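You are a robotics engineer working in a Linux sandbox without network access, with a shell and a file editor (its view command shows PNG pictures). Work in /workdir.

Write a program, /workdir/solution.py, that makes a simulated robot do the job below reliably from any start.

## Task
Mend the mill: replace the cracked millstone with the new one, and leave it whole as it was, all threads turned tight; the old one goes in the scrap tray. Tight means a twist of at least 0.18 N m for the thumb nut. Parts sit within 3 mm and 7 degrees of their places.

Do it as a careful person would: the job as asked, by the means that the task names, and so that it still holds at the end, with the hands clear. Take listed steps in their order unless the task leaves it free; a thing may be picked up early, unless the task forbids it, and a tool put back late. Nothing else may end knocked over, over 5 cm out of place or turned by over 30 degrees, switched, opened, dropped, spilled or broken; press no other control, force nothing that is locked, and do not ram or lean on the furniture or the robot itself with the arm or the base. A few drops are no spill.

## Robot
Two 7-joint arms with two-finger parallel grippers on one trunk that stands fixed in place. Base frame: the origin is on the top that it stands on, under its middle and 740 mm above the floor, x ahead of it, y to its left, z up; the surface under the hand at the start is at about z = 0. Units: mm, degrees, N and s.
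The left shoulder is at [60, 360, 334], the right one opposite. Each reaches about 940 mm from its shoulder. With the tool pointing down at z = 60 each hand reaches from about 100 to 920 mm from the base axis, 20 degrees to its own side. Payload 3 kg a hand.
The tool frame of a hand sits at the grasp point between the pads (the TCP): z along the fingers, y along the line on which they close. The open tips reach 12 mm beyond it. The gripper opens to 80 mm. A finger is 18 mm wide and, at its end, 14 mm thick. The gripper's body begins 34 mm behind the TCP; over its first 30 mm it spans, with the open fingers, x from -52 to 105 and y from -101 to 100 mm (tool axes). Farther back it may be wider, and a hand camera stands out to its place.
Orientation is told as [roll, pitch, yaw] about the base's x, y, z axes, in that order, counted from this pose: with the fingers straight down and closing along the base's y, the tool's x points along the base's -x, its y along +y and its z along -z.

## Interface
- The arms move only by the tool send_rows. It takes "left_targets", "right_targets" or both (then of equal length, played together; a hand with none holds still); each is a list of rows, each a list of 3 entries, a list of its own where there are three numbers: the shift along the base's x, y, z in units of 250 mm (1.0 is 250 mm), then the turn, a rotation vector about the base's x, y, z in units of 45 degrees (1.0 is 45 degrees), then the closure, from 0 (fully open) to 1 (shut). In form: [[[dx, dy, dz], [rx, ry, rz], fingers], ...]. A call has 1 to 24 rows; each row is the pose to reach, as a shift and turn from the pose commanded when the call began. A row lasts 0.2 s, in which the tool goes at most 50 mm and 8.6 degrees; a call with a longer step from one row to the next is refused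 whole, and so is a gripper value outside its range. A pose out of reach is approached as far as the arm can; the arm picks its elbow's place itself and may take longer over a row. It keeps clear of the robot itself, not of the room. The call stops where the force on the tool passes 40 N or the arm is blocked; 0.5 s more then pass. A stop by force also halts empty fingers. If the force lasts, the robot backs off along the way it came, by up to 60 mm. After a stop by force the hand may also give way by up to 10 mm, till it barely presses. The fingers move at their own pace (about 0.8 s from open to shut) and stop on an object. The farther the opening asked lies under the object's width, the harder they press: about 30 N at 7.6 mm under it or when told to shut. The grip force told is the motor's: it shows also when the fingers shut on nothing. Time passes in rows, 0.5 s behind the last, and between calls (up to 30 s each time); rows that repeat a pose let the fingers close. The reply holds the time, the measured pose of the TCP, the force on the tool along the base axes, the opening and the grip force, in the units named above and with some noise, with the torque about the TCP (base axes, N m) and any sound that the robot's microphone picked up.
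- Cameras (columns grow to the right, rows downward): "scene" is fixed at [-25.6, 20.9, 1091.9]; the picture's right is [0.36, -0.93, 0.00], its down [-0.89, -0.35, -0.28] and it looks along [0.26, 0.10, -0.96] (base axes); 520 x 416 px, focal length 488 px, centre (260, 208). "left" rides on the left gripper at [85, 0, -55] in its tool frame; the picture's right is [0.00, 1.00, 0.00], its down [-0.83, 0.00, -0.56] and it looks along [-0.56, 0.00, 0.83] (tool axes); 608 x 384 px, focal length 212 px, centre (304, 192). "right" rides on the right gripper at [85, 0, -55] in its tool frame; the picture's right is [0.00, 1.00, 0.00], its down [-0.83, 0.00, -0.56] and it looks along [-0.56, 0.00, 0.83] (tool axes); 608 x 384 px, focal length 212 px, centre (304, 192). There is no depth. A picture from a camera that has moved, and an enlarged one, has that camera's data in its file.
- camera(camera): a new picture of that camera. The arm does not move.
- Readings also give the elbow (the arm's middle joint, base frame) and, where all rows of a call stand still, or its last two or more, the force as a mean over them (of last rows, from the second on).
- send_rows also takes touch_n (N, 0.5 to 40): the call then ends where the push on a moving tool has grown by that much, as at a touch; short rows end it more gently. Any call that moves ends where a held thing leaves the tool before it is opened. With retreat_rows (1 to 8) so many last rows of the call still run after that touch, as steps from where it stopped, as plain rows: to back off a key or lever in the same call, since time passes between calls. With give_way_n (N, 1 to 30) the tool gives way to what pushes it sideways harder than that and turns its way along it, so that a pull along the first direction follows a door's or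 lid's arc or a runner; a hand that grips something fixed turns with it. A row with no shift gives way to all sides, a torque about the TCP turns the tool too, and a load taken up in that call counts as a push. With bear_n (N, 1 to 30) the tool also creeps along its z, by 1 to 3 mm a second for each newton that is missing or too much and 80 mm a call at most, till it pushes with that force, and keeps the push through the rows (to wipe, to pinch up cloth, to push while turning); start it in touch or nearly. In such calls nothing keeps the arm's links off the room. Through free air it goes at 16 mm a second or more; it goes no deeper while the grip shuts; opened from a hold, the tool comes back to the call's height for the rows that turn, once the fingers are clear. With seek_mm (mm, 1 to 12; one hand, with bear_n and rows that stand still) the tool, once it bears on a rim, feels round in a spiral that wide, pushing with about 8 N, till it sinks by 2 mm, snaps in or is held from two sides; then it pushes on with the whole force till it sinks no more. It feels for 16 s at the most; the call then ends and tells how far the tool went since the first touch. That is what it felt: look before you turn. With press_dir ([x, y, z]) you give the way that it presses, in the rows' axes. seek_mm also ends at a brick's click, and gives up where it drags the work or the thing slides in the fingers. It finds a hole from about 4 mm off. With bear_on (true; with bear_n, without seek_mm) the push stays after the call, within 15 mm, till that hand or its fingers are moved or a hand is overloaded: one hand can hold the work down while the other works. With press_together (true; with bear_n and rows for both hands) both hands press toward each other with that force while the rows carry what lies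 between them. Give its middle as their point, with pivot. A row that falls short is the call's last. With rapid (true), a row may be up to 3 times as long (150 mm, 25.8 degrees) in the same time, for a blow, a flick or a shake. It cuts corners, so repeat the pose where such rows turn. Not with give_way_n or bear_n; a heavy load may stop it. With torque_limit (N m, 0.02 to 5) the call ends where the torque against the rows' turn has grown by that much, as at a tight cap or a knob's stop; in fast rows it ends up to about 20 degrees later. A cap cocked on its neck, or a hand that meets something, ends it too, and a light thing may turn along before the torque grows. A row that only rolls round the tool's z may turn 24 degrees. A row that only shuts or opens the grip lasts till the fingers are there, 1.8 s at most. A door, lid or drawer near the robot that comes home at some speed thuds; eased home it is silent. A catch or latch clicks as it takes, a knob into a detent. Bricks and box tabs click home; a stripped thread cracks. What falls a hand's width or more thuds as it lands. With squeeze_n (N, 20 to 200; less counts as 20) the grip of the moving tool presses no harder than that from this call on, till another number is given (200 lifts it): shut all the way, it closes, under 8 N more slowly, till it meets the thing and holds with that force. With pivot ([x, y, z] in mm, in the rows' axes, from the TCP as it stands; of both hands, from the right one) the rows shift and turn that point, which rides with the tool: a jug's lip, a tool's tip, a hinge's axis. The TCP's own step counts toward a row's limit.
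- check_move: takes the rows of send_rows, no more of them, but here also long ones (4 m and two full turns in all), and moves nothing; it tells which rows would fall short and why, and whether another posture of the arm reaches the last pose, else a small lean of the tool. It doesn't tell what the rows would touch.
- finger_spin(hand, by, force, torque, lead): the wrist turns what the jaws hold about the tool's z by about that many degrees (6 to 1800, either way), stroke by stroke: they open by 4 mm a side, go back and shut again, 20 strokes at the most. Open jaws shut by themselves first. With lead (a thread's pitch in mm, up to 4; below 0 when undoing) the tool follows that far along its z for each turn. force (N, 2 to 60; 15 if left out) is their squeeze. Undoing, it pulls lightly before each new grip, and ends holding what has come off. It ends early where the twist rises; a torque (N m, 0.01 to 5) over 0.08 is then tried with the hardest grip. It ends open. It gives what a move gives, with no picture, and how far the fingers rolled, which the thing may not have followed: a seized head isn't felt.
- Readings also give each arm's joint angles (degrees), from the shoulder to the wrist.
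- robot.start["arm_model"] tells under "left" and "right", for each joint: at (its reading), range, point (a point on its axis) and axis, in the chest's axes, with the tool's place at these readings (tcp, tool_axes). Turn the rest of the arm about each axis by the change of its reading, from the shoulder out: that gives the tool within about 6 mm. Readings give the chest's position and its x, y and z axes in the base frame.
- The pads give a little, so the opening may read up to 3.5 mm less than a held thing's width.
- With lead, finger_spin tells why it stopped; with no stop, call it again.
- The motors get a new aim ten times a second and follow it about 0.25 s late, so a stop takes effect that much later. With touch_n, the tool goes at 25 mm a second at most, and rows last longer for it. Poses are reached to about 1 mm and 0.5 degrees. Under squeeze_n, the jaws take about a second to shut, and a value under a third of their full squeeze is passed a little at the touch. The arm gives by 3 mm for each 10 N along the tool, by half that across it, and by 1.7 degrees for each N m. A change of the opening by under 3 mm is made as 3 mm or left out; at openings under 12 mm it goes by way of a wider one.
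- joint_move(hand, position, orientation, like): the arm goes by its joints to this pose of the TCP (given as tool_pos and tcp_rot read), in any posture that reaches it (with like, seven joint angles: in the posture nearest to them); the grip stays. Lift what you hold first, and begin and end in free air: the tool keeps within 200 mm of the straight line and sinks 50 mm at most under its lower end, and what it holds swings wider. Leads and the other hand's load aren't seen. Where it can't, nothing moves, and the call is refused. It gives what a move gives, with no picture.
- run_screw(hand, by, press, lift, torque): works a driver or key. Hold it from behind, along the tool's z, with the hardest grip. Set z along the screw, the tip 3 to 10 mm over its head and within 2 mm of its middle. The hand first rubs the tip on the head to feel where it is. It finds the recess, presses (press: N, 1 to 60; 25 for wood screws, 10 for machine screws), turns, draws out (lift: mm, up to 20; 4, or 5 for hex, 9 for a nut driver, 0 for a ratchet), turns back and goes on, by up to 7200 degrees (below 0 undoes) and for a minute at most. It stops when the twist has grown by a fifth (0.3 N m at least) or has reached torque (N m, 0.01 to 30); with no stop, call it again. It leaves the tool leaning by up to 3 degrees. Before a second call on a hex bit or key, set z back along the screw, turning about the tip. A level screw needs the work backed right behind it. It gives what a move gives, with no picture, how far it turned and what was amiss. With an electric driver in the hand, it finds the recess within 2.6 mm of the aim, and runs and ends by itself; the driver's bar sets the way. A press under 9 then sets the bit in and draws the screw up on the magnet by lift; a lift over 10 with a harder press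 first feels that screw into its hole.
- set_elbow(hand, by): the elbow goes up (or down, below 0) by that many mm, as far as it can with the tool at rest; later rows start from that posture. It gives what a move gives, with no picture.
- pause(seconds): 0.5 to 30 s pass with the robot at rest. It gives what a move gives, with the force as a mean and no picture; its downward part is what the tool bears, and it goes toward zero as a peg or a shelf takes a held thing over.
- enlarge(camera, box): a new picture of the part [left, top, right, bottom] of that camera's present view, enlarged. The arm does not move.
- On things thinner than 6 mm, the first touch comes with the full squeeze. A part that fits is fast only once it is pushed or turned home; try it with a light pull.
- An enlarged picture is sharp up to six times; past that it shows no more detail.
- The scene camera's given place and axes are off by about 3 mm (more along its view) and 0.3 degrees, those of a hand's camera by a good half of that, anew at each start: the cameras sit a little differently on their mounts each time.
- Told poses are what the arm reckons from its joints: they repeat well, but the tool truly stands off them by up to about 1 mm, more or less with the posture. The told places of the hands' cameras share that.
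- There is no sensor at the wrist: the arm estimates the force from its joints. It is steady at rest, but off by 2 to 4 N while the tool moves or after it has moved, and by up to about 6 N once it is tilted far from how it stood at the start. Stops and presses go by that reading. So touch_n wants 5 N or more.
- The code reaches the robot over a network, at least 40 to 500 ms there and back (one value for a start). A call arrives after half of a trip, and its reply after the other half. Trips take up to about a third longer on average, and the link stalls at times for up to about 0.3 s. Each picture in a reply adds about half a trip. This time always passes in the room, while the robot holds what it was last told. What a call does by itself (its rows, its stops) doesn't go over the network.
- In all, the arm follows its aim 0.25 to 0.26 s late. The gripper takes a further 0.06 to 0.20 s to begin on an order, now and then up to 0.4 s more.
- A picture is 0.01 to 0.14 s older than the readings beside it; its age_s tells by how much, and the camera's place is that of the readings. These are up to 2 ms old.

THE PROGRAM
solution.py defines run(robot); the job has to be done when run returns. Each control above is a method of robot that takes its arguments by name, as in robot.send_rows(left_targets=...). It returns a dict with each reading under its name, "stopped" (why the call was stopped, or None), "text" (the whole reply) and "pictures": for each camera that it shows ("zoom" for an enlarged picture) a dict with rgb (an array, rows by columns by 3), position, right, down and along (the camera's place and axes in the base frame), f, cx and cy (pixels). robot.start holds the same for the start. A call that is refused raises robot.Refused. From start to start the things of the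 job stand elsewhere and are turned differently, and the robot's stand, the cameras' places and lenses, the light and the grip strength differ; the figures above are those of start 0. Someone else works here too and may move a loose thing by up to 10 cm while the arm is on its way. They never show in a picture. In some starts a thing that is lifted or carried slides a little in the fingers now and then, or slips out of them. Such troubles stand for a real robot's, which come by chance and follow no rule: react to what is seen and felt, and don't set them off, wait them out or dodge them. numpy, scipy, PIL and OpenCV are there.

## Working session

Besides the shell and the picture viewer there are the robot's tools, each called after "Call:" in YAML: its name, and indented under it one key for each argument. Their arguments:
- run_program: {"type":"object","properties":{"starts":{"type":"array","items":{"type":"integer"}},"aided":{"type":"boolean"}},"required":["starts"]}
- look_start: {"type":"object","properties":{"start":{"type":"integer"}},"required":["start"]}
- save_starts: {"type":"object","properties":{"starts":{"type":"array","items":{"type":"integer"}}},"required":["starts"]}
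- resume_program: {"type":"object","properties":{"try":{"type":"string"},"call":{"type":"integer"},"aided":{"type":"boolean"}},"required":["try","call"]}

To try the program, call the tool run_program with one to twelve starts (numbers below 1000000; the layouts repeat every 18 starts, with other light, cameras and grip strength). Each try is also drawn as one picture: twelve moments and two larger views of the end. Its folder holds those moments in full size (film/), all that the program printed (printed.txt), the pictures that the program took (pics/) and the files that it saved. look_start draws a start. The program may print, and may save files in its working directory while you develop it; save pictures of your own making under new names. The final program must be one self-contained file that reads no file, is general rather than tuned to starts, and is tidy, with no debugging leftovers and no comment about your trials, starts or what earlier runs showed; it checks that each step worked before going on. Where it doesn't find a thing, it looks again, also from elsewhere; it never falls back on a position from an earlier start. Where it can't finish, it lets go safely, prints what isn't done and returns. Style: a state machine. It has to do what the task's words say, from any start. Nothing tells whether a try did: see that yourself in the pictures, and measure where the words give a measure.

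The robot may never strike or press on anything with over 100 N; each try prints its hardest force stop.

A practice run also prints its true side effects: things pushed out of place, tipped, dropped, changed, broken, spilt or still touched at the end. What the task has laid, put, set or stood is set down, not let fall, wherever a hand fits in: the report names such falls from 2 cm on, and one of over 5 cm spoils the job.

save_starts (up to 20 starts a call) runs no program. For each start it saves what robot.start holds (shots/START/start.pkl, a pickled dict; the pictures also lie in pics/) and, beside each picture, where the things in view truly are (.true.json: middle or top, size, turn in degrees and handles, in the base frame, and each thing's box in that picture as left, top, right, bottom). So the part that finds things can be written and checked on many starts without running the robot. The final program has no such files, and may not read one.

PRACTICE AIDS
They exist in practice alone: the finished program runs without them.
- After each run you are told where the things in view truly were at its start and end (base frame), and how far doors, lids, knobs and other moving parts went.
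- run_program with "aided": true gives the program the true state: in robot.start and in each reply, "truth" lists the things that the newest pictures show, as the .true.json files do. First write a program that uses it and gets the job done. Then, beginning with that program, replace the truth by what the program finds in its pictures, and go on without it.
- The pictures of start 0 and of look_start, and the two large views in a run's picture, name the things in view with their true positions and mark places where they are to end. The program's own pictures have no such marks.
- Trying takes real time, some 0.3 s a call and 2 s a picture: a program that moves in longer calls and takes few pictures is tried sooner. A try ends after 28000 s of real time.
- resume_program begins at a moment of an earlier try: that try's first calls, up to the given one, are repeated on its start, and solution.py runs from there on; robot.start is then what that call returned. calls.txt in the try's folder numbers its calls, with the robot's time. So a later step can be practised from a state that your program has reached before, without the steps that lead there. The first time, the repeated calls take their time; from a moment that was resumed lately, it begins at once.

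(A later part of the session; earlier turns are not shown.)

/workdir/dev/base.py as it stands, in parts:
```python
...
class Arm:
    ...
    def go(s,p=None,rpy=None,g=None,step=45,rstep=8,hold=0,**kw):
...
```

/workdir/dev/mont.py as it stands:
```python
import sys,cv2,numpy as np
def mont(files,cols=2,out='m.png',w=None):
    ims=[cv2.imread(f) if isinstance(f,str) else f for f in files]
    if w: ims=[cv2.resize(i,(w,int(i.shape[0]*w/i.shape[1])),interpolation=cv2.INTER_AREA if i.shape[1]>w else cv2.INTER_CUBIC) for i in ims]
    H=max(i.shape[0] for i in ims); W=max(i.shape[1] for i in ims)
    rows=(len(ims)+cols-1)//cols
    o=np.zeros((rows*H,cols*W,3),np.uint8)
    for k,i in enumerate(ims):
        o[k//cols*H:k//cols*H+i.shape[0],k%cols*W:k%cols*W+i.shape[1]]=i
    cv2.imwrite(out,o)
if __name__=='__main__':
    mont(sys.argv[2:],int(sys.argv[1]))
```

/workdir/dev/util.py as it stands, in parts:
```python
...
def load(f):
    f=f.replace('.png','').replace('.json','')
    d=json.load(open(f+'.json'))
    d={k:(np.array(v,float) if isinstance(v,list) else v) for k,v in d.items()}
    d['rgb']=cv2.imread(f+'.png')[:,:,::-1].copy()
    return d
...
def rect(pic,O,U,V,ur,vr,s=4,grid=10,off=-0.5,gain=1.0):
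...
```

Call:
run_program:
  starts: [1,3,6,8,10,11,13,14,15,16]
  aided: true

```text
start 1: the program ran to its end; ended at 17 s after 20 calls; force stops 0; side effects: none; picture: runs/012_start1/film.png
truly, at the start (base frame, mm): new millstone middle [275.0, 295.0, 8.0], turned -44.0 degrees; runner stone middle [260.0, 150.0, 107.0], turned -90.0 degrees; mill crank middle [260.0, 111.0, 142.0], turned -90.0 degrees; thumb nut middle [260.0, 150.0, 145.0], turned -90.0 degrees; cracked millstone middle [260.0, 150.0, 72.0], turned -90.0 degrees; scrap tray top [259.0, -119.0, 4.0], turned -90.0 degrees; leaflet middle [547.0, 327.0, 133.0], turned -91.0 degrees
truly, at the end (base frame, mm): new millstone middle [275.0, 295.0, 8.0], turned -44.0 degrees; runner stone middle [260.0, 150.0, 107.0], turned -90.0 degrees; mill crank middle [260.0, 111.0, 142.0], turned -90.0 degrees; thumb nut middle [260.0, 150.0, 145.0], turned -90.0 degrees; cracked millstone middle [260.0, 150.0, 72.0], turned -90.0 degrees; scrap tray top [259.0, -119.0, 4.0], turned -90.0 degrees; scrap tray middle [259.0, -119.0, 15.0], turned -90.0 degrees; poppy seed mill middle [248.0, 150.0, 75.0], turned -90.0 degrees
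1.9 [330.9, 519.2, 520.2] [0.0, 0.0, 0.1] [-9, -44, -13, 129, -9, 94, -19] 80.0 [-0.3, 0.9, -1.5]
3.6 [420.3, 0.2, 430.0] [-0.3, 33.9, -0.4] [29, 8, 8, 93, 19, 106, 38] 80.0 [0.8, 0.5, -1.2]
5.3 [400.5, 30.1, 429.9] [-0.2, 0.1, -0.2] [34, -8, 14, 113, 2, 75, 48] 80.0 [0.7, -1.2, -1.2]
7.6 [259.8, 150.2, 214.6] [0.0, 0.0, -11.6] [44, 10, 25, 126, -6, 45, 84] 80.0 [0.9, -1.0, -1.2]
9.4 [260.1, 149.9, 214.4] [0.2, 0.2, 78.7] [35, 11, 34, 126, -8, 46, -4] 80.0 [-0.1, -0.1, -1.5]
11.2 [259.9, 150.0, 215.1] [-0.1, 0.1, 168.9] [26, 12, 44, 126, -12, 46, -92] 80.0 [-0.2, -0.2, -2.0]
14.7 [256.2, 237.7, 240.4] [0.1, 0.0, 71.6] [45, 22, 29, 106, -12, 55, 8] 80.0 [1.1, -0.2, -1.7]
16.9 [297.0, -73.2, 239.8] [0.1, 29.9, 50.5] [29, -5, 21, 136, 2, 78, -2] 80.0 [0.6, 1.1, -0.3]

start 3: the program ran to its end; ended at 20 s after 20 calls; force stops 0; side effects: none; picture: runs/012_start3/film.png
truly, at the start (base frame, mm): new millstone middle [436.0, 79.0, 8.0], turned -119.0 degrees; runner stone middle [325.0, 99.0, 107.0], turned -135.0 degrees; mill crank middle [298.0, 71.0, 142.0], turned -135.0 degrees; thumb nut middle [325.0, 99.0, 145.0], turned -135.0 degrees; cracked millstone middle [325.0, 99.0, 72.0], turned -135.0 degrees; scrap tray top [251.0, -70.0, 4.0], turned -147.0 degrees; leaflet middle [672.0, 251.0, 133.0], turned -122.0 degrees
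truly, at the end (base frame, mm): new millstone middle [436.0, 79.0, 8.0], turned -119.0 degrees; runner stone middle [325.0, 99.0, 107.0], turned -135.0 degrees; mill crank middle [298.0, 71.0, 142.0], turned -135.0 degrees; thumb nut middle [325.0, 99.0, 145.0], turned -135.0 degrees; cracked millstone middle [325.0, 99.0, 72.0], turned -135.0 degrees; scrap tray top [251.0, -70.0, 4.0], turned -147.0 degrees; scrap tray middle [251.0, -70.0, 15.0], turned -147.0 degrees; poppy seed mill middle [317.0, 108.0, 75.0], turned -135.0 degrees
1.6 [328.7, 519.9, 518.9] [-0.2, -0.3, -0.1] [-10, -44, -13, 130, -9, 94, -20] 80.0 [1.3, 0.5, 0.2]
3.8 [420.1, -0.5, 430.8] [0.0, 33.9, -0.2] [25, 8, 12, 94, 19, 106, 38] 80.0 [-1.2, 0.1, -0.1]
5.8 [400.1, 30.1, 430.4] [0.0, 0.1, -0.3] [30, -8, 18, 113, 3, 75, 47] 80.0 [0.3, -1.2, -1.8]
8.1 [325.0, 99.8, 215.0] [-0.2, 0.0, -20.1] [35, 7, 26, 130, -4, 45, 83] 80.0 [-0.9, -0.3, -1.0]
10.6 [325.5, 99.4, 215.1] [0.1, 0.2, 70.4] [28, 7, 32, 130, -5, 45, -7] 80.0 [-0.1, -0.1, -1.4]
13.0 [325.7, 98.9, 215.3] [0.1, 0.2, 160.3] [22, 8, 38, 130, -7, 45, -95] 80.0 [-0.8, 0.1, -1.3]
17.2 [396.8, 33.2, 240.1] [0.0, 0.0, 49.2] [21, 2, 29, 131, -1, 47, 1] 80.0 [-1.0, 1.1, -0.5]
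19.5 [284.4, -19.8, 240.2] [0.1, 29.6, 56.7] [24, 1, 32, 130, 0, 79, 0] 80.0 [1.0, 1.3, -0.1]

start 6: the program ran to its end; ended at 15 s after 20 calls; force stops 0; side effects: none; picture: runs/012_start6/film.png
truly, at the start (base frame, mm): new millstone middle [285.0, 279.0, 8.0], turned -176.0 degrees; runner stone middle [210.0, 200.0, 107.0], turned -90.0 degrees; mill crank middle [210.0, 161.0, 142.0], turned -90.0 degrees; thumb nut middle [210.0, 200.0, 145.0], turned -90.0 degrees; cracked millstone middle [210.0, 200.0, 72.0], turned -90.0 degrees; scrap tray top [272.0, -111.0, 4.0], turned -104.0 degrees; leaflet middle [498.0, 404.0, 133.0], turned -92.0 degrees
truly, at the end (base frame, mm): new millstone middle [285.0, 279.0, 8.0], turned -176.0 degrees; runner stone middle [210.0, 200.0, 107.0], turned -90.0 degrees; mill crank middle [210.0, 161.0, 142.0], turned -90.0 degrees; thumb nut middle [210.0, 200.0, 145.0], turned -90.0 degrees; cracked millstone middle [210.0, 200.0, 72.0], turned -90.0 degrees; scrap tray top [272.0, -111.0, 4.0], turned -104.0 degrees; scrap tray middle [272.0, -111.0, 15.0], turned -104.0 degrees; poppy seed mill middle [198.0, 200.0, 75.0], turned -90.0 degrees
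1.4 [329.8, 520.2, 519.5] [-0.1, -0.2, 0.0] [-20, -43, -7, 129, -4, 93, -25] 80.0 [-0.2, -0.1, -0.1]
3.2 [420.3, 0.0, 430.6] [0.0, 33.9, 0.2] [35, 8, 2, 93, 20, 106, 37] 80.0 [0.9, 0.1, -1.1]
4.8 [400.2, 30.0, 430.2] [0.1, 0.4, -0.2] [40, -8, 8, 113, 2, 75, 48] 80.0 [-0.4, -2.0, -0.2]
7.1 [209.8, 200.7, 214.8] [-0.3, 0.0, -5.1] [54, 15, 22, 119, -8, 48, 85] 80.0 [-0.4, -1.9, 0.4]
8.4 [209.7, 199.8, 214.8] [-0.2, 0.0, 35.9] [49, 15, 27, 119, -9, 48, 46] 80.0 [-0.8, -0.7, 0.4]
9.4 [210.0, 199.8, 215.0] [-0.2, 0.0, 35.6] [49, 15, 27, 119, -9, 48, 46] 80.0 [-0.7, -0.9, 0.7]
13.1 [264.2, 222.6, 240.7] [-0.2, 0.4, -69.1] [125, 32, -61, 108, 33, 60, 119] 80.0 [-0.5, 0.6, -1.0]
15.4 [310.4, -65.1, 240.1] [-20.5, -22.2, -85.9] [137, 50, -97, 130, 37, 94, 104] 80.0 [0.4, 0.3, 0.5]

start 8: the program ran to its end; ended at 17 s after 20 calls; force stops 0; side effects: none; picture: runs/012_start8/film.png
truly, at the start (base frame, mm): new millstone middle [158.0, 193.0, 8.0], turned 56.0 degrees; runner stone middle [260.0, 200.0, 107.0], turned -90.0 degrees; mill crank middle [260.0, 161.0, 142.0], turned -90.0 degrees; thumb nut middle [260.0, 200.0, 145.0], turned -90.0 degrees; cracked millstone middle [260.0, 200.0, 72.0], turned -90.0 degrees; scrap tray top [353.0, -88.0, 4.0], turned -77.0 degrees; leaflet middle [471.0, 583.0, 133.0], turned -95.0 degrees; scrap tray middle [353.0, -88.0, 15.0], turned -77.0 degrees; poppy seed mill middle [248.0, 200.0, 75.0], turned -90.0 degrees
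truly, at the end (base frame, mm): new millstone middle [158.0, 193.0, 8.0], turned 56.0 degrees; runner stone middle [260.0, 200.0, 107.0], turned -90.0 degrees; mill crank middle [260.0, 161.0, 142.0], turned -90.0 degrees; thumb nut middle [260.0, 200.0, 145.0], turned -90.0 degrees; cracked millstone middle [260.0, 200.0, 72.0], turned -90.0 degrees; scrap tray top [353.0, -88.0, 4.0], turned -77.0 degrees; scrap tray middle [353.0, -88.0, 15.0], turned -77.0 degrees; poppy seed mill middle [248.0, 200.0, 75.0], turned -90.0 degrees
1.2 [329.4, 519.7, 519.3] [0.0, -0.3, 0.0] [-23, -43, -5, 130, -3, 93, -27] 80.0 [0.9, 0.8, -0.8]
3.0 [420.1, 0.3, 430.4] [0.3, 33.8, 0.4] [33, 8, 3, 94, 20, 106, 37] 80.0 [-0.1, -0.2, 1.3]
4.8 [400.5, 29.7, 430.2] [0.1, 0.2, -0.1] [39, -8, 10, 113, 2, 75, 48] 80.0 [-0.9, 1.0, -1.7]
7.2 [259.6, 200.2, 215.1] [-0.2, -0.1, -9.4] [51, 17, 20, 116, -8, 49, 85] 80.0 [-2.4, 1.4, -0.4]
9.2 [259.9, 200.0, 215.0] [-0.2, -0.1, 80.6] [40, 18, 32, 116, -13, 49, -1] 80.0 [-1.8, 1.5, 1.3]
11.4 [260.6, 199.7, 215.2] [0.1, 0.2, 170.9] [29, 22, 44, 115, -20, 51, -87] 80.0 [-2.2, 0.6, 0.4]
14.7 [147.0, 133.6, 239.7] [0.0, -0.3, 79.5] [36, -1, 44, 134, 1, 46, 0] 80.0 [0.5, 1.7, 0.6]
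17.1 [397.0, -48.3, 240.2] [0.0, 29.9, 42.9] [19, 10, 25, 118, -3, 82, 3] 80.0 [-1.8, 1.9, -0.5]

start 10: the program ran to its end; ended at 16 s after 20 calls; force stops 0; side effects: none; picture: runs/012_start10/film.png
truly, at the start (base frame, mm): new millstone middle [453.0, 109.0, 8.0], turned 54.0 degrees; runner stone middle [325.0, 99.0, 107.0], turned -135.0 degrees; mill crank middle [298.0, 71.0, 142.0], turned -135.0 degrees; thumb nut middle [325.0, 99.0, 145.0], turned -135.0 degrees; cracked millstone middle [325.0, 99.0, 72.0], turned -135.0 degrees; scrap tray top [164.0, -135.0, 4.0], turned -173.0 degrees; poppy seed mill middle [317.0, 108.0, 75.0], turned -135.0 degrees; leaflet middle [726.0, 86.0, 133.0], turned -139.0 degrees; scrap tray middle [164.0, -135.0, 15.0], turned -173.0 degrees
truly, at the end (base frame, mm): new millstone middle [453.0, 109.0, 8.0], turned 54.0 degrees; runner stone middle [325.0, 99.0, 107.0], turned -135.0 degrees; mill crank middle [298.0, 71.0, 142.0], turned -135.0 degrees; thumb nut middle [325.0, 99.0, 145.0], turned -135.0 degrees; cracked millstone middle [325.0, 99.0, 72.0], turned -135.0 degrees; scrap tray top [164.0, -135.0, 4.0], turned -173.0 degrees; scrap tray middle [164.0, -135.0, 15.0], turned -173.0 degrees; poppy seed mill middle [317.0, 108.0, 75.0], turned -135.0 degrees
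1.6 [329.6, 519.8, 519.5] [-0.4, -0.1, -0.1] [-6, -45, -15, 129, -10, 95, -18] 80.0 [1.4, -0.8, -0.8]
3.4 [419.5, -0.1, 429.7] [0.0, 34.0, 0.2] [63, 9, -29, 93, 23, 108, 34] 80.0 [0.3, -1.2, 2.2]
5.1 [400.0, 30.4, 429.9] [-0.1, 0.2, 0.2] [70, -8, -20, 113, -3, 75, 51] 80.0 [0.4, 0.0, 0.5]
7.0 [324.8, 99.6, 215.4] [-0.2, 0.0, -20.0] [71, 6, -11, 130, 2, 45, 79] 80.0 [-0.8, -0.8, 2.3]
8.8 [325.2, 99.3, 215.3] [0.1, 0.3, 70.3] [70, 6, -10, 130, 2, 45, -12] 80.0 [1.3, -0.9, 1.7]
10.6 [324.7, 99.5, 215.2] [0.2, -0.1, 160.3] [63, 6, -3, 130, 0, 44, -101] 80.0 [-0.3, -1.6, 2.2]
14.2 [414.2, 62.7, 240.5] [0.2, -0.1, 49.6] [67, 7, -17, 124, 3, 49, -2] 80.0 [0.5, -2.5, 0.9]
16.2 [189.5, -80.7, 239.9] [-0.2, 29.6, 65.0] [75, -16, -10, 148, -2, 77, 2] 80.0 [0.1, -0.1, -0.8]

start 11: the program ran to its end; ended at 25 s after 20 calls; force stops 0; side effects: none; picture: runs/012_start11/film.png
truly, at the start (base frame, mm): new millstone middle [184.0, 103.0, 8.0], turned -18.0 degrees; runner stone middle [219.0, -7.0, 107.0], turned -135.0 degrees; mill crank middle [192.0, -35.0, 142.0], turned -135.0 degrees; thumb nut middle [219.0, -7.0, 145.0], turned -135.0 degrees; cracked millstone middle [219.0, -7.0, 72.0], turned -135.0 degrees; leaflet middle [605.0, 151.0, 133.0], turned -136.0 degrees
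truly, at the end (base frame, mm): new millstone middle [184.0, 103.0, 8.0], turned -18.0 degrees; runner stone middle [219.0, -7.0, 107.0], turned -135.0 degrees; mill crank middle [192.0, -35.0, 142.0], turned -135.0 degrees; thumb nut middle [219.0, -7.0, 145.0], turned -135.0 degrees; cracked millstone middle [219.0, -7.0, 72.0], turned -135.0 degrees; scrap tray top [118.0, -210.0, 4.0], turned -108.0 degrees; scrap tray middle [118.0, -210.0, 15.0], turned -108.0 degrees; poppy seed mill middle [211.0, 2.0, 75.0], turned -135.0 degrees
2.3 [329.1, 519.4, 518.8] [-0.3, -0.4, 0.0] [-2, -46, -18, 129, -12, 95, -15] 79.9 [-0.2, -0.5, 0.5]
5.5 [419.7, 0.0, 430.0] [-0.2, 34.2, -0.1] [18, 8, 20, 93, 18, 106, 39] 79.9 [0.9, -1.1, 0.1]
8.1 [400.0, 30.3, 430.1] [-0.1, 0.0, -0.2] [22, -9, 25, 113, 4, 75, 46] 79.9 [1.3, 0.7, -0.6]
11.0 [219.0, -7.7, 215.0] [0.0, -0.2, -14.5] [31, -21, 36, 156, 18, 42, 67] 79.9 [1.9, 1.6, -1.1]
14.0 [219.0, -7.2, 215.1] [0.2, 0.0, 75.9] [46, -18, 21, 156, 10, 41, -18] 79.9 [0.6, 2.8, -0.8]
17.0 [219.3, -6.7, 215.5] [0.1, 0.1, 166.1] [58, -17, 8, 156, 3, 41, -103] 79.9 [0.1, 0.6, 0.2]
21.4 [168.5, 45.2, 239.8] [0.2, 0.1, 74.8] [49, -16, 27, 149, 10, 46, -7] 79.9 [0.7, 1.0, -0.3]
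24.4 [139.5, -154.5, 240.6] [0.2, 29.8, 69.0] [49, -35, 21, 162, 9, 81, -10] 79.9 [1.5, -0.4, -2.4]

start 13: the program ran to its end; ended at 16 s after 20 calls; force stops 0; side effects: none; picture: runs/012_start13/film.png
truly, at the start (base frame, mm): new millstone middle [279.0, 191.0, 8.0], turned -56.0 degrees; runner stone middle [255.0, 28.0, 107.0], turned -135.0 degrees; mill crank middle [227.0, 1.0, 142.0], turned -135.0 degrees; thumb nut middle [255.0, 28.0, 145.0], turned -135.0 degrees; cracked millstone middle [255.0, 28.0, 72.0], turned -135.0 degrees; scrap tray top [101.0, -99.0, 4.0], turned -107.0 degrees; leaflet middle [596.0, 25.0, 133.0], turned -149.0 degrees
truly, at the end (base frame, mm): new millstone middle [279.0, 191.0, 8.0], turned -56.0 degrees; runner stone middle [255.0, 28.0, 107.0], turned -135.0 degrees; mill crank middle [227.0, 1.0, 142.0], turned -135.0 degrees; thumb nut middle [255.0, 28.0, 145.0], turned -135.0 degrees; cracked millstone middle [255.0, 28.0, 72.0], turned -135.0 degrees; scrap tray top [101.0, -99.0, 4.0], turned -107.0 degrees; scrap tray middle [101.0, -99.0, 15.0], turned -107.0 degrees; poppy seed mill middle [246.0, 37.0, 75.0], turned -135.0 degrees
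1.6 [329.6, 519.8, 519.7] [-0.2, -0.3, -0.1] [-6, -45, -15, 129, -10, 94, -18] 80.0 [1.5, -1.0, -1.6]
3.4 [419.3, -0.0, 430.1] [0.0, 34.0, 0.1] [21, 8, 17, 94, 18, 106, 39] 80.0 [0.1, -0.6, -1.9]
5.0 [399.7, 30.1, 430.0] [0.2, 0.2, -0.1] [26, -9, 22, 113, 4, 75, 46] 80.0 [0.7, -1.3, 0.0]
7.0 [254.2, 27.8, 214.7] [0.3, -0.2, -16.7] [31, -11, 34, 148, 9, 41, 74] 80.0 [0.0, -0.6, 1.1]
8.7 [254.6, 28.3, 215.2] [0.2, 0.1, 73.7] [40, -10, 24, 148, 6, 41, -15] 80.0 [0.8, -0.6, 0.8]
10.4 [254.5, 28.2, 214.7] [-0.1, -0.1, 163.9] [48, -9, 16, 148, 4, 41, -104] 80.0 [-0.4, -0.6, -0.3]
13.7 [256.9, 135.5, 240.1] [-0.1, 0.2, 68.3] [46, 4, 23, 128, -2, 48, 2] 80.0 [-1.4, -0.8, 0.0]
15.7 [109.9, -40.6, 239.5] [0.0, 30.0, 81.4] [52, -14, 28, 145, 5, 78, -6] 80.0 [0.2, -0.4, -1.0]

start 14: the program ran to its end; ended at 20 s after 20 calls; force stops 0; side effects: none; picture: runs/012_start14/film.png
truly, at the start (base frame, mm): new millstone middle [303.0, 411.0, 8.0], turned -108.0 degrees; runner stone middle [260.0, 150.0, 107.0], turned -90.0 degrees; mill crank middle [260.0, 111.0, 142.0], turned -90.0 degrees; thumb nut middle [260.0, 150.0, 145.0], turned -90.0 degrees; cracked millstone middle [260.0, 150.0, 72.0], turned -90.0 degrees; leaflet middle [501.0, 503.0, 133.0], turned -90.0 degrees
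truly, at the end (base frame, mm): new millstone middle [303.0, 411.0, 8.0], turned -108.0 degrees; runner stone middle [260.0, 150.0, 107.0], turned -90.0 degrees; mill crank middle [260.0, 111.0, 142.0], turned -90.0 degrees; thumb nut middle [260.0, 150.0, 145.0], turned -90.0 degrees; cracked millstone middle [260.0, 150.0, 72.0], turned -90.0 degrees; scrap tray top [258.0, -25.0, 4.0], turned -109.0 degrees; scrap tray middle [258.0, -25.0, 15.0], turned -109.0 degrees; poppy seed mill middle [248.0, 150.0, 75.0], turned -90.0 degrees
1.8 [331.3, 519.1, 520.6] [0.0, 0.0, 0.0] [-26, -42, -2, 129, -2, 93, -28] 80.1 [0.1, -0.5, 0.7]
3.7 [420.3, -0.0, 430.8] [0.0, 33.8, 0.1] [34, 8, 3, 93, 20, 106, 37] 80.1 [1.3, 2.0, 0.7]
5.6 [399.4, 30.0, 430.6] [0.0, 0.1, -0.1] [39, -8, 9, 113, 1, 75, 48] 80.1 [-0.3, -0.7, -0.5]
8.1 [259.5, 149.8, 215.1] [0.0, 0.0, -11.5] [48, 9, 21, 126, -4, 45, 83] 80.1 [1.6, 0.0, 1.6]
10.3 [259.9, 149.6, 215.1] [0.1, 0.2, 78.8] [40, 10, 29, 126, -7, 46, -6] 80.1 [0.9, -0.4, 1.6]
12.5 [259.8, 149.8, 214.7] [-0.2, 0.0, 168.9] [34, 10, 35, 126, -8, 45, -94] 80.1 [0.2, 0.6, 2.0]
16.4 [284.7, 353.3, 239.9] [0.1, 0.0, 72.3] [61, 43, 17, 70, -12, 69, 6] 80.1 [-0.2, -0.3, 0.8]
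19.3 [288.6, 26.1, 240.6] [-0.1, 29.9, 59.3] [44, 8, 15, 121, -2, 82, 2] 80.1 [-0.7, 1.8, 0.2]

start 15: the program ran to its end; ended at 19 s after 20 calls; force stops 0; side effects: none; picture: runs/012_start15/film.png
truly, at the start (base frame, mm): new millstone middle [218.0, 188.0, 8.0], turned -90.0 degrees; runner stone middle [310.0, 150.0, 107.0], turned -90.0 degrees; mill crank middle [310.0, 111.0, 142.0], turned -90.0 degrees; thumb nut middle [310.0, 150.0, 145.0], turned -90.0 degrees; cracked millstone middle [310.0, 150.0, 72.0], turned -90.0 degrees; leaflet middle [440.0, 484.0, 133.0], turned -105.0 degrees
truly, at the end (base frame, mm): new millstone middle [218.0, 188.0, 8.0], turned -90.0 degrees; runner stone middle [310.0, 150.0, 107.0], turned -90.0 degrees; mill crank middle [310.0, 111.0, 142.0], turned -90.0 degrees; thumb nut middle [310.0, 150.0, 145.0], turned -90.0 degrees; cracked millstone middle [310.0, 150.0, 72.0], turned -90.0 degrees; scrap tray top [194.0, -96.0, 4.0], turned -127.0 degrees; scrap tray middle [194.0, -96.0, 15.0], turned -127.0 degrees; poppy seed mill middle [298.0, 150.0, 75.0], turned -90.0 degrees
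2.0 [331.2, 519.1, 519.6] [0.0, 0.0, 0.0] [-14, -43, -10, 129, -7, 94, -22] 79.9 [0.7, 0.5, 1.7]
4.0 [420.2, -0.5, 430.7] [0.2, 33.5, 0.3] [28, 8, 8, 94, 19, 106, 38] 79.9 [0.6, -1.1, -0.5]
6.1 [400.1, 29.5, 430.4] [-0.1, 0.2, -0.2] [34, -8, 14, 113, 2, 75, 47] 79.9 [-0.3, -0.8, 1.0]
8.4 [309.5, 149.9, 215.1] [0.0, 0.0, -15.9] [42, 13, 23, 122, -7, 47, 84] 79.9 [-0.2, -0.7, 1.5]
10.7 [311.0, 149.5, 214.6] [0.0, 0.0, 74.2] [32, 14, 33, 122, -10, 47, -3] 79.9 [1.3, -0.6, 0.9]
13.1 [309.3, 150.0, 214.5] [-0.1, 0.2, 164.1] [21, 16, 44, 122, -16, 48, -89] 79.9 [0.6, -0.5, 1.2]
16.8 [201.5, 130.0, 240.0] [0.0, -0.3, 73.7] [31, 0, 43, 133, -1, 46, 1] 79.9 [1.0, 0.1, 0.3]
19.0 [221.2, -42.5, 240.2] [0.3, 29.7, 63.2] [26, -9, 37, 139, 5, 78, -5] 79.9 [-0.6, -1.7, 0.6]

start 16: the program ran to its end; ended at 16 s after 20 calls; force stops 0; side effects: none; picture: runs/012_start16/film.png
truly, at the start (base frame, mm): new millstone middle [347.0, 50.0, 8.0], turned -95.0 degrees; runner stone middle [310.0, 150.0, 107.0], turned -90.0 degrees; mill crank middle [310.0, 111.0, 142.0], turned -90.0 degrees; thumb nut middle [310.0, 150.0, 145.0], turned -90.0 degrees; cracked millstone middle [310.0, 150.0, 72.0], turned -90.0 degrees; scrap tray top [201.0, -86.0, 4.0], turned -92.0 degrees; leaflet middle [545.0, 448.0, 133.0], turned -94.0 degrees
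truly, at the end (base frame, mm): new millstone middle [347.0, 50.0, 8.0], turned -95.0 degrees; runner stone middle [310.0, 150.0, 107.0], turned -90.0 degrees; mill crank middle [310.0, 111.0, 142.0], turned -90.0 degrees; thumb nut middle [310.0, 150.0, 145.0], turned -90.0 degrees; cracked millstone middle [310.0, 150.0, 72.0], turned -90.0 degrees; scrap tray top [201.0, -86.0, 4.0], turned -92.0 degrees; scrap tray middle [201.0, -86.0, 15.0], turned -92.0 degrees; poppy seed mill middle [298.0, 150.0, 75.0], turned -90.0 degrees
1.2 [329.5, 519.6, 520.4] [-0.1, -0.5, 0.0] [-16, -44, -9, 129, -6, 94, -23] 80.0 [0.6, 0.4, 0.2]
2.9 [419.7, 0.4, 430.2] [-0.3, 33.8, -0.1] [31, 8, 6, 93, 19, 106, 38] 80.0 [-0.4, -1.7, -0.5]
4.6 [399.6, 30.1, 430.1] [-0.1, 0.2, -0.2] [36, -8, 12, 113, 2, 75, 48] 80.0 [-1.2, -1.6, 2.1]
6.5 [309.8, 150.1, 215.1] [-0.1, 0.1, -15.8] [44, 12, 21, 122, -6, 47, 84] 80.0 [-2.0, 0.8, 1.3]
8.3 [310.2, 149.8, 214.7] [0.0, 0.2, 74.2] [34, 14, 31, 122, -10, 47, -4] 80.0 [-1.5, -0.5, 2.1]
10.1 [309.8, 149.9, 214.9] [0.2, 0.0, 164.3] [23, 16, 42, 121, -14, 48, -90] 80.0 [-1.3, -1.9, -0.4]
13.7 [312.4, 0.7, 239.7] [0.1, 0.0, 55.1] [18, -13, 37, 145, 11, 46, -8] 80.0 [0.0, 0.1, 1.9]
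15.4 [228.5, -32.0, 240.3] [-0.2, 29.7, 62.6] [21, -7, 42, 137, 4, 78, -4] 80.0 [-0.7, -0.4, 0.9]
```

```bash
cd /workdir; ls runs; ls runs/012*
```

```text
002_start0
003_start0
004_start0
005_start0
006_start0
007_start0
008_start0
009_start0
010_start0
011_start0
012_start1
012_start10
012_start11
012_start13
012_start14
012_start15
012_start16
012_start3
012_start6
012_start8
runs/012_start1:
calls.txt
film
film.png
log.pkl
pics
printed.txt
solution.py

runs/012_start10:
calls.txt
film
film.png
log.pkl
pics
printed.txt
solution.py

runs/012_start11:
calls.txt
film
film.png
log.pkl
pics
printed.txt
solution.py

runs/012_start13:
calls.txt
film
film.png
log.pkl
pics
printed.txt
solution.py

runs/012_start14:
calls.txt
film
film.png
log.pkl
pics
printed.txt
solution.py

runs/012_start15:
calls.txt
film
film.png
log.pkl
pics
printed.txt
solution.py

runs/012_start16:
calls.txt
film
film.png
log.pkl
pics
printed.txt
solution.py

runs/012_start3:
calls.txt
film
film.png
log.pkl
pics
printed.txt
solution.py

runs/012_start6:
calls.txt
film
film.png
log.pkl
pics
printed.txt
solution.py

runs/012_start8:
calls.txt
film
film.png
log.pkl
pics
printed.txt
solution.py
```

```bash
cd /workdir; python3 - <<'E'
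import sys,pickle; sys.path.insert(0,'dev')
from util import *
ims=[]
for s in (6,11,14,8):
    log,truth=pickle.load(open(f'runs/012_start{s}/log.pkl','rb'))
    d={t:p for t,p,_ in log}
    for t in ('left','s1','s2'): ims.append(d[t]['rgb'][:,:,::-1])
mont(ims,3,'m0.png',w=520)
E
ls runs/012_start6/film; python3 dev/mont.py 2 runs/012_start6/film/06* runs/012_start6/film/08*; mv m.png m1.png
```

```text
00_0s.png
01_0s.png
02_7s.png
03_7s.png
04_7s.png
05_7s.png
06_13s.png
07_13s.png
08_13s.png
09_13s.png
10_15s.png
11_15s.png
```

View /workdir/m0.png

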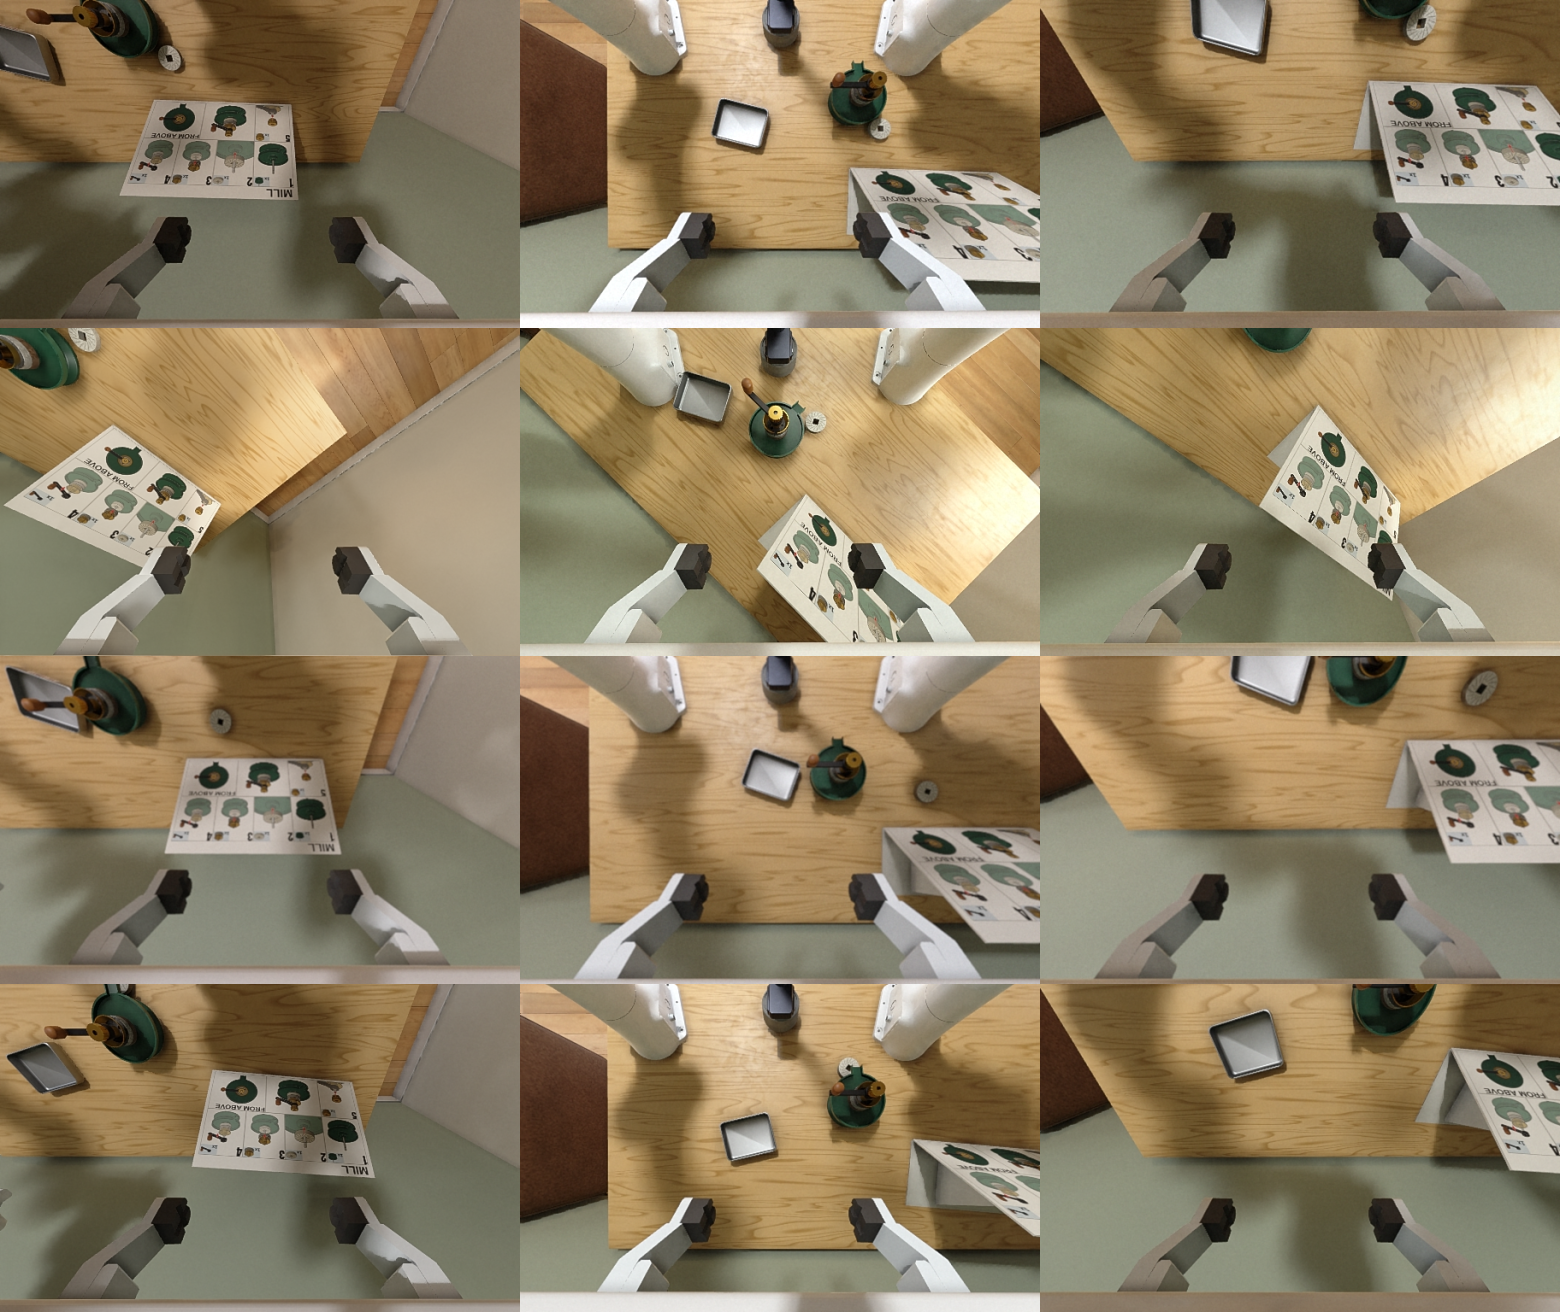

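View /workdir/m1.png

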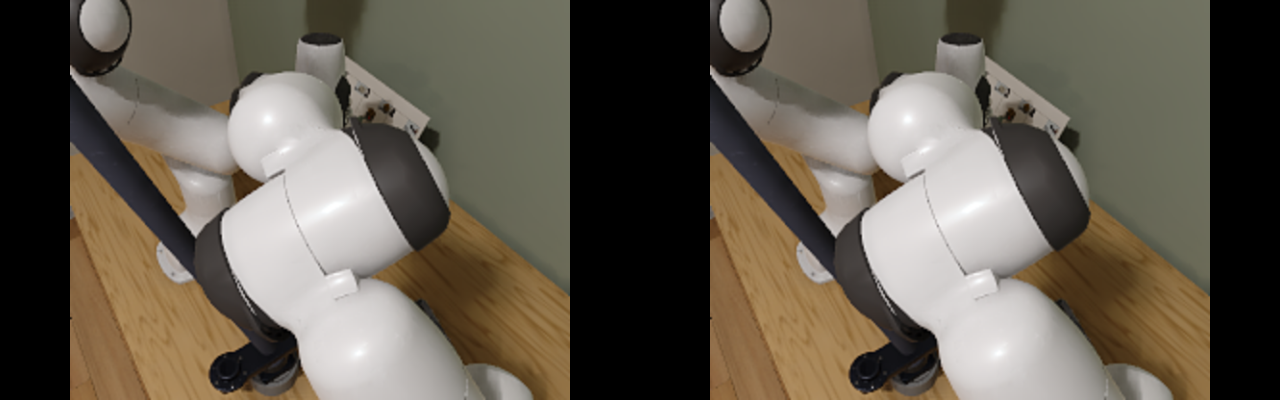

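```bash
cd /workdir; cat dev/base.py > solution.py; cat >> solution.py <<'E'
def run(robot):
    L=Arm(robot,'left'); R=Arm(robot,'right'); Z=np.array([0,0,1.])
    L.go([330,520,520],[0,0,0])
    R.go([210,200,330],[0,0,0]); R.go([210,200,215],[0,0,0])
    def probe(dz,tag):
        rows=[[[0,0,dz/250],[0,0,0],0]]+[[[0,0,dz/250],[0,0,20*i/45],0] for i in range(1,14)]
        rep=robot.check_move(right_targets=rows); print(tag,dz,{k:v for k,v in rep.items() if k not in('truth','pictures','text')},rep['text'][:400] if tag=='a' and dz==0 else '')
    probe(0,'a'); probe(-60,'a')
    for p,y,like in (([260,660,560],56,[-56,-35,0,120,0,95,0]),([60,700,560],90,[-90,-35,0,120,0,95,0]),([330,360,750],0,[0,-45,0,100,0,125,0])):
        rep=robot.joint_move(hand='left',position=p,orientation=[0,0,y],like=like); print(rep['left_joint angles'],rep['left_elbow'],rep['time'])
        probe(0,'b'); probe(-60,'b')
E
```

```text
(no output)
```

Call:
run_program:
  starts: [6]
  aided: true

```text
start 6: the program crashed; ended at 8 s after 9 calls; force stops 0; side effects: none; picture: runs/013_start6/film.png
truly, at the start (base frame, mm): new millstone middle [285.0, 279.0, 8.0], turned -176.0 degrees; runner stone middle [210.0, 200.0, 107.0], turned -90.0 degrees; mill crank middle [210.0, 161.0, 142.0], turned -90.0 degrees; thumb nut middle [210.0, 200.0, 145.0], turned -90.0 degrees; cracked millstone middle [210.0, 200.0, 72.0], turned -90.0 degrees; scrap tray top [272.0, -111.0, 4.0], turned -104.0 degrees; leaflet middle [498.0, 404.0, 133.0], turned -92.0 degrees
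truly, at the end (base frame, mm): new millstone middle [285.0, 279.0, 8.0], turned -176.0 degrees; runner stone middle [210.0, 200.0, 107.0], turned -90.0 degrees; mill crank middle [210.0, 161.0, 142.0], turned -90.0 degrees; thumb nut middle [210.0, 200.0, 145.0], turned -90.0 degrees; cracked millstone middle [210.0, 200.0, 72.0], turned -90.0 degrees; scrap tray top [272.0, -111.0, 4.0], turned -104.0 degrees; poppy seed mill middle [198.0, 200.0, 75.0], turned -90.0 degrees; leaflet middle [498.0, 404.0, 133.0], turned -92.0 degrees; scrap tray middle [272.0, -111.0, 15.0], turned -104.0 degrees
 0.0] [-20, -43, -7, 129, -4, 93, -25] 80.0 [-0.4, -0.8, 1.3]
3.9 [209.6, 199.8, 330.3] [0.0, 0.0, 0.1] [56, 6, 20, 112, -2, 63, 76] 80.0 [-0.4, -1.1, 0.2]
4.8 [209.6, 200.2, 291.7] [0.0, 0.0, 0.1] [56, 8, 20, 115, -3, 57, 77] 80.0 [-0.9, -0.6, 0.8]
a 0 {'stopped': None, 'right hand would fall short': 'row 3, 4, 5, 6, 7, 8, 9, 10, 11, 12, 13, 14 (row 3: the arm would meet the other arm; short by 0.0 mm and 14.0 degrees; no clear posture reaches the last pose from here; it does with the tool turned by [3.0, 15.0, 0.0] degrees about the base axes)'} right hand would fall short: row 3, 4, 5, 6, 7, 8, 9, 10, 11, 12, 13, 14 (row 3: the arm would meet the other arm; short by 0.0 mm and 14.0 degrees; no clear posture reaches the last pose from here; it does with the tool turned by [3.0, 15.0, 0.0] degrees about the base axes)
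a -60 {'stopped': None, 'right hand would fall short': 'row 1, 3, 4, 5, 6, 7, 8, 9, 10, 11, 12, 13, 14 (row 1: the arm would meet the other arm; short by 60.0 mm and 0.0 degrees; no clear posture reaches the last pose from here; it does with the tool turned by [3.0, 15.0, 0.0] degrees about the base axes)'} 
[-54.2, -32.7, -1.5, 116.7, -0.6, 95.9, 0.5] [-1.0, 279.2, 645.0] 7.5
b 0 {'stopped': None, 'right hand would fall short': 'row 2, 3, 4, 5, 6, 7, 8, 9, 10, 11, 12, 13, 14 (row 2: the arm would meet the other arm; short by 0.0 mm and 20.0 degrees; no clear posture reaches the last pose from here; it does with the tool turned by [3.0, 15.0, 0.0] degrees about the base axes)'} 
b -60 {'stopped': None, 'right hand would fall short': 'row 2, 3, 4, 5, 6, 7, 8, 9, 10, 11, 12, 13, 14 (row 2: the arm would meet the other arm; short by 0.0 mm and 16.0 degrees; no clear posture reaches the last pose from here; it does with the tool turned by [3.0, 15.0, 0.0] degrees about the base axes)'} 
Traceback (most recent call last):
  File "solution.py", line 54, in run
    rep=robot.joint_move(hand='left',position=p,orientation=[0,0,y],like=like); print(rep['left_joint angles'],rep['left_elbow'],rep['time'])
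Refused: it found no way there; nothing moved
```

```bash
cd /workdir; d=$(ls -d runs/* | tail -1); echo $d; cut -c1-700 $d/printed.txt | head -6; python3 - <<'E'
import sys,pickle; sys.path.insert(0,'dev')
from util import *
ims=[]
for s in (6,11):
    log,truth=pickle.load(open(f'runs/012_start{s}/log.pkl','rb'))
    d={t:p for t,p,_ in log}
    for t in ('s1','left'): ims.append(rect(d[t],[0,0,0],[0,-1,0],[1,0,0],(-1000,700),(-200,1000),.45,100))
mont(ims,2,'m0.png')
E
```

```text
runs/013_start6
1.6 [329.7, 520.3, 519.5] [-0.1, -0.2, 0.0] [-20, -43, -7, 129, -4, 93, -25] 80.0 [-0.4, -0.8, 1.3]
3.9 [209.6, 199.8, 330.3] [0.0, 0.0, 0.1] [56, 6, 20, 112, -2, 63, 76] 80.0 [-0.4, -1.1, 0.2]
4.8 [209.6, 200.2, 291.7] [0.0, 0.0, 0.1] [56, 8, 20, 115, -3, 57, 77] 80.0 [-0.9, -0.6, 0.8]
a 0 {'stopped': None, 'right hand would fall short': 'row 3, 4, 5, 6, 7, 8, 9, 10, 11, 12, 13, 14 (row 3: the arm would meet the other arm; short by 0.0 mm and 14.0 degrees; no clear posture reaches the last pose from here; it does with the tool turned by [3.0, 15.0, 0.0] degrees about the base axes)'} right hand would fall short: row 3, 4, 5, 6, 7, 8, 9, 10, 11, 12, 13, 14 (row 3: the arm would meet the other arm; short by 0.0 mm and 14.0 degrees; no clear posture reaches the last pose from here; it does with the tool turned by [3.0, 15.0, 0.0] degrees about the base axes)
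a -60 {'stopped': None, 'right hand would fall short': 'row 1, 3, 4, 5, 6, 7, 8, 9, 10, 11, 12, 13, 14 (row 1: the arm would meet the other arm; short by 60.0 mm and 0.0 degrees; no clear posture reaches the last pose from here; it does with the tool turned by [3.0, 15.0, 0.0] degrees about the base axes)'} 
[-54.2, -32.7, -1.5, 116.7, -0.6, 95.9, 0.5] [-1.0, 279.2, 645.0] 7.5
```

View /workdir/m0.png

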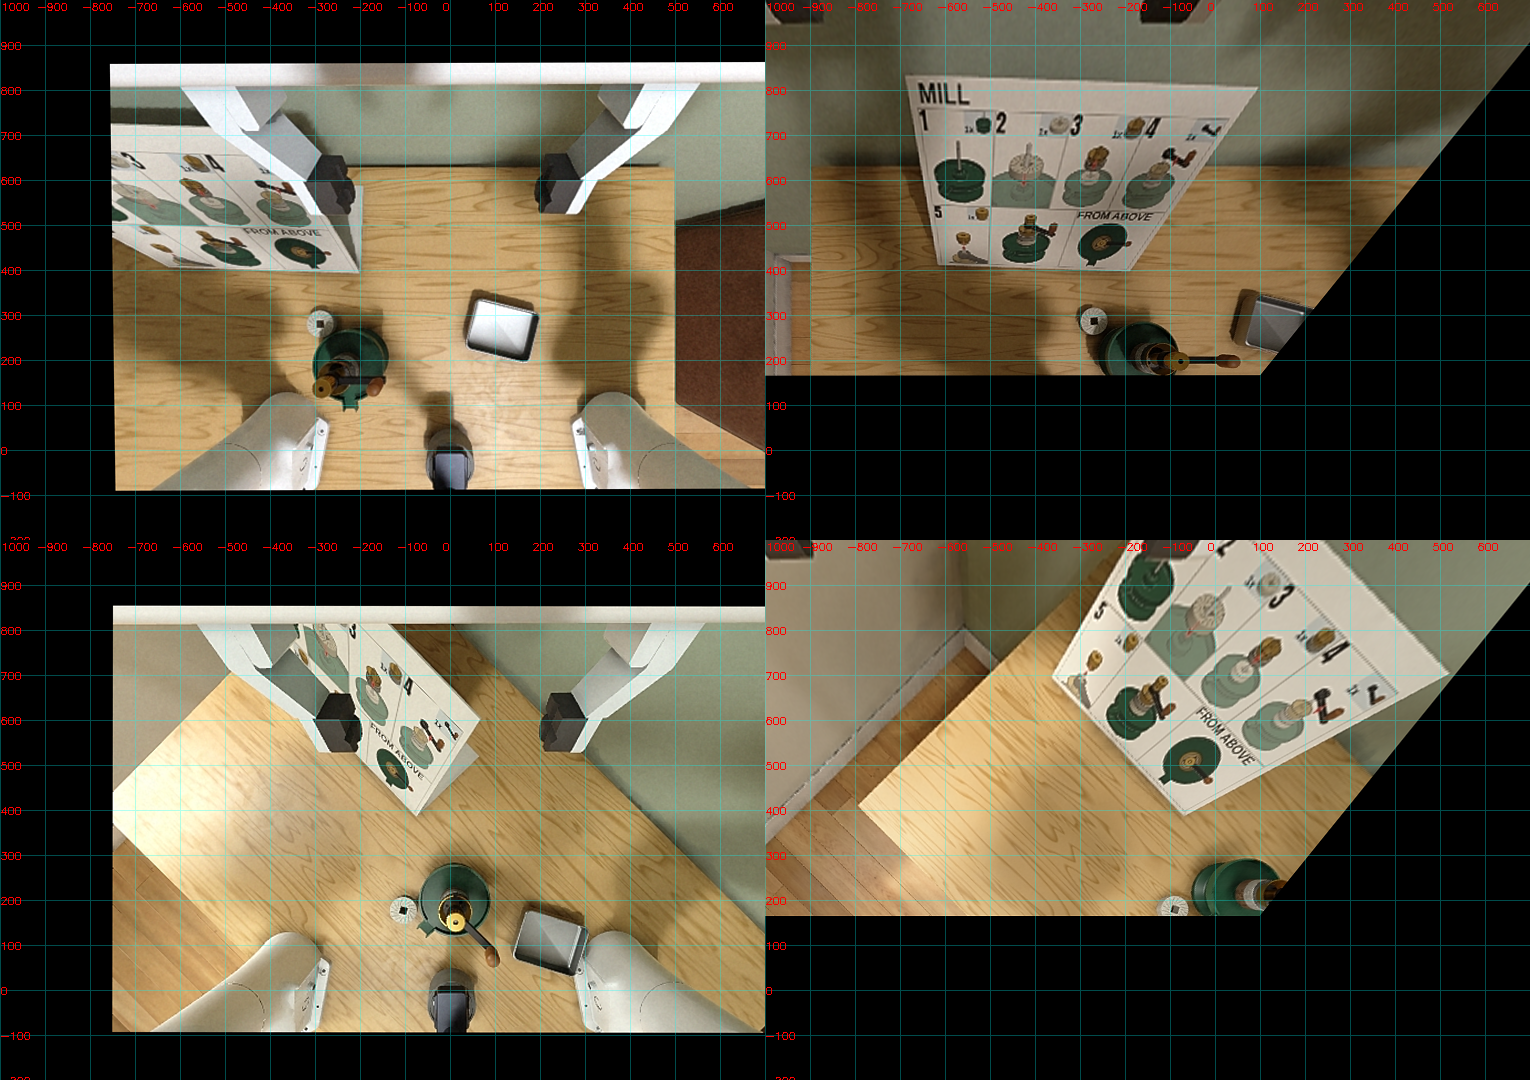

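```bash
cd /workdir; python3 - <<'E'
import sys,pickle; sys.path.insert(0,'dev')
from util import *
ims=[]
for s in (1,11,14,8,13):
    log,truth=pickle.load(open(f'runs/012_start{s}/log.pkl','rb'))
    d={t:p for t,p,_ in log}
    for t in ('m0z','m2z','stonez','tray'): ims.append(d[t]['rgb'][:,:,::-1])
mont(ims,4,'m0.png',w=440)
E
```

```text
(no output)
```

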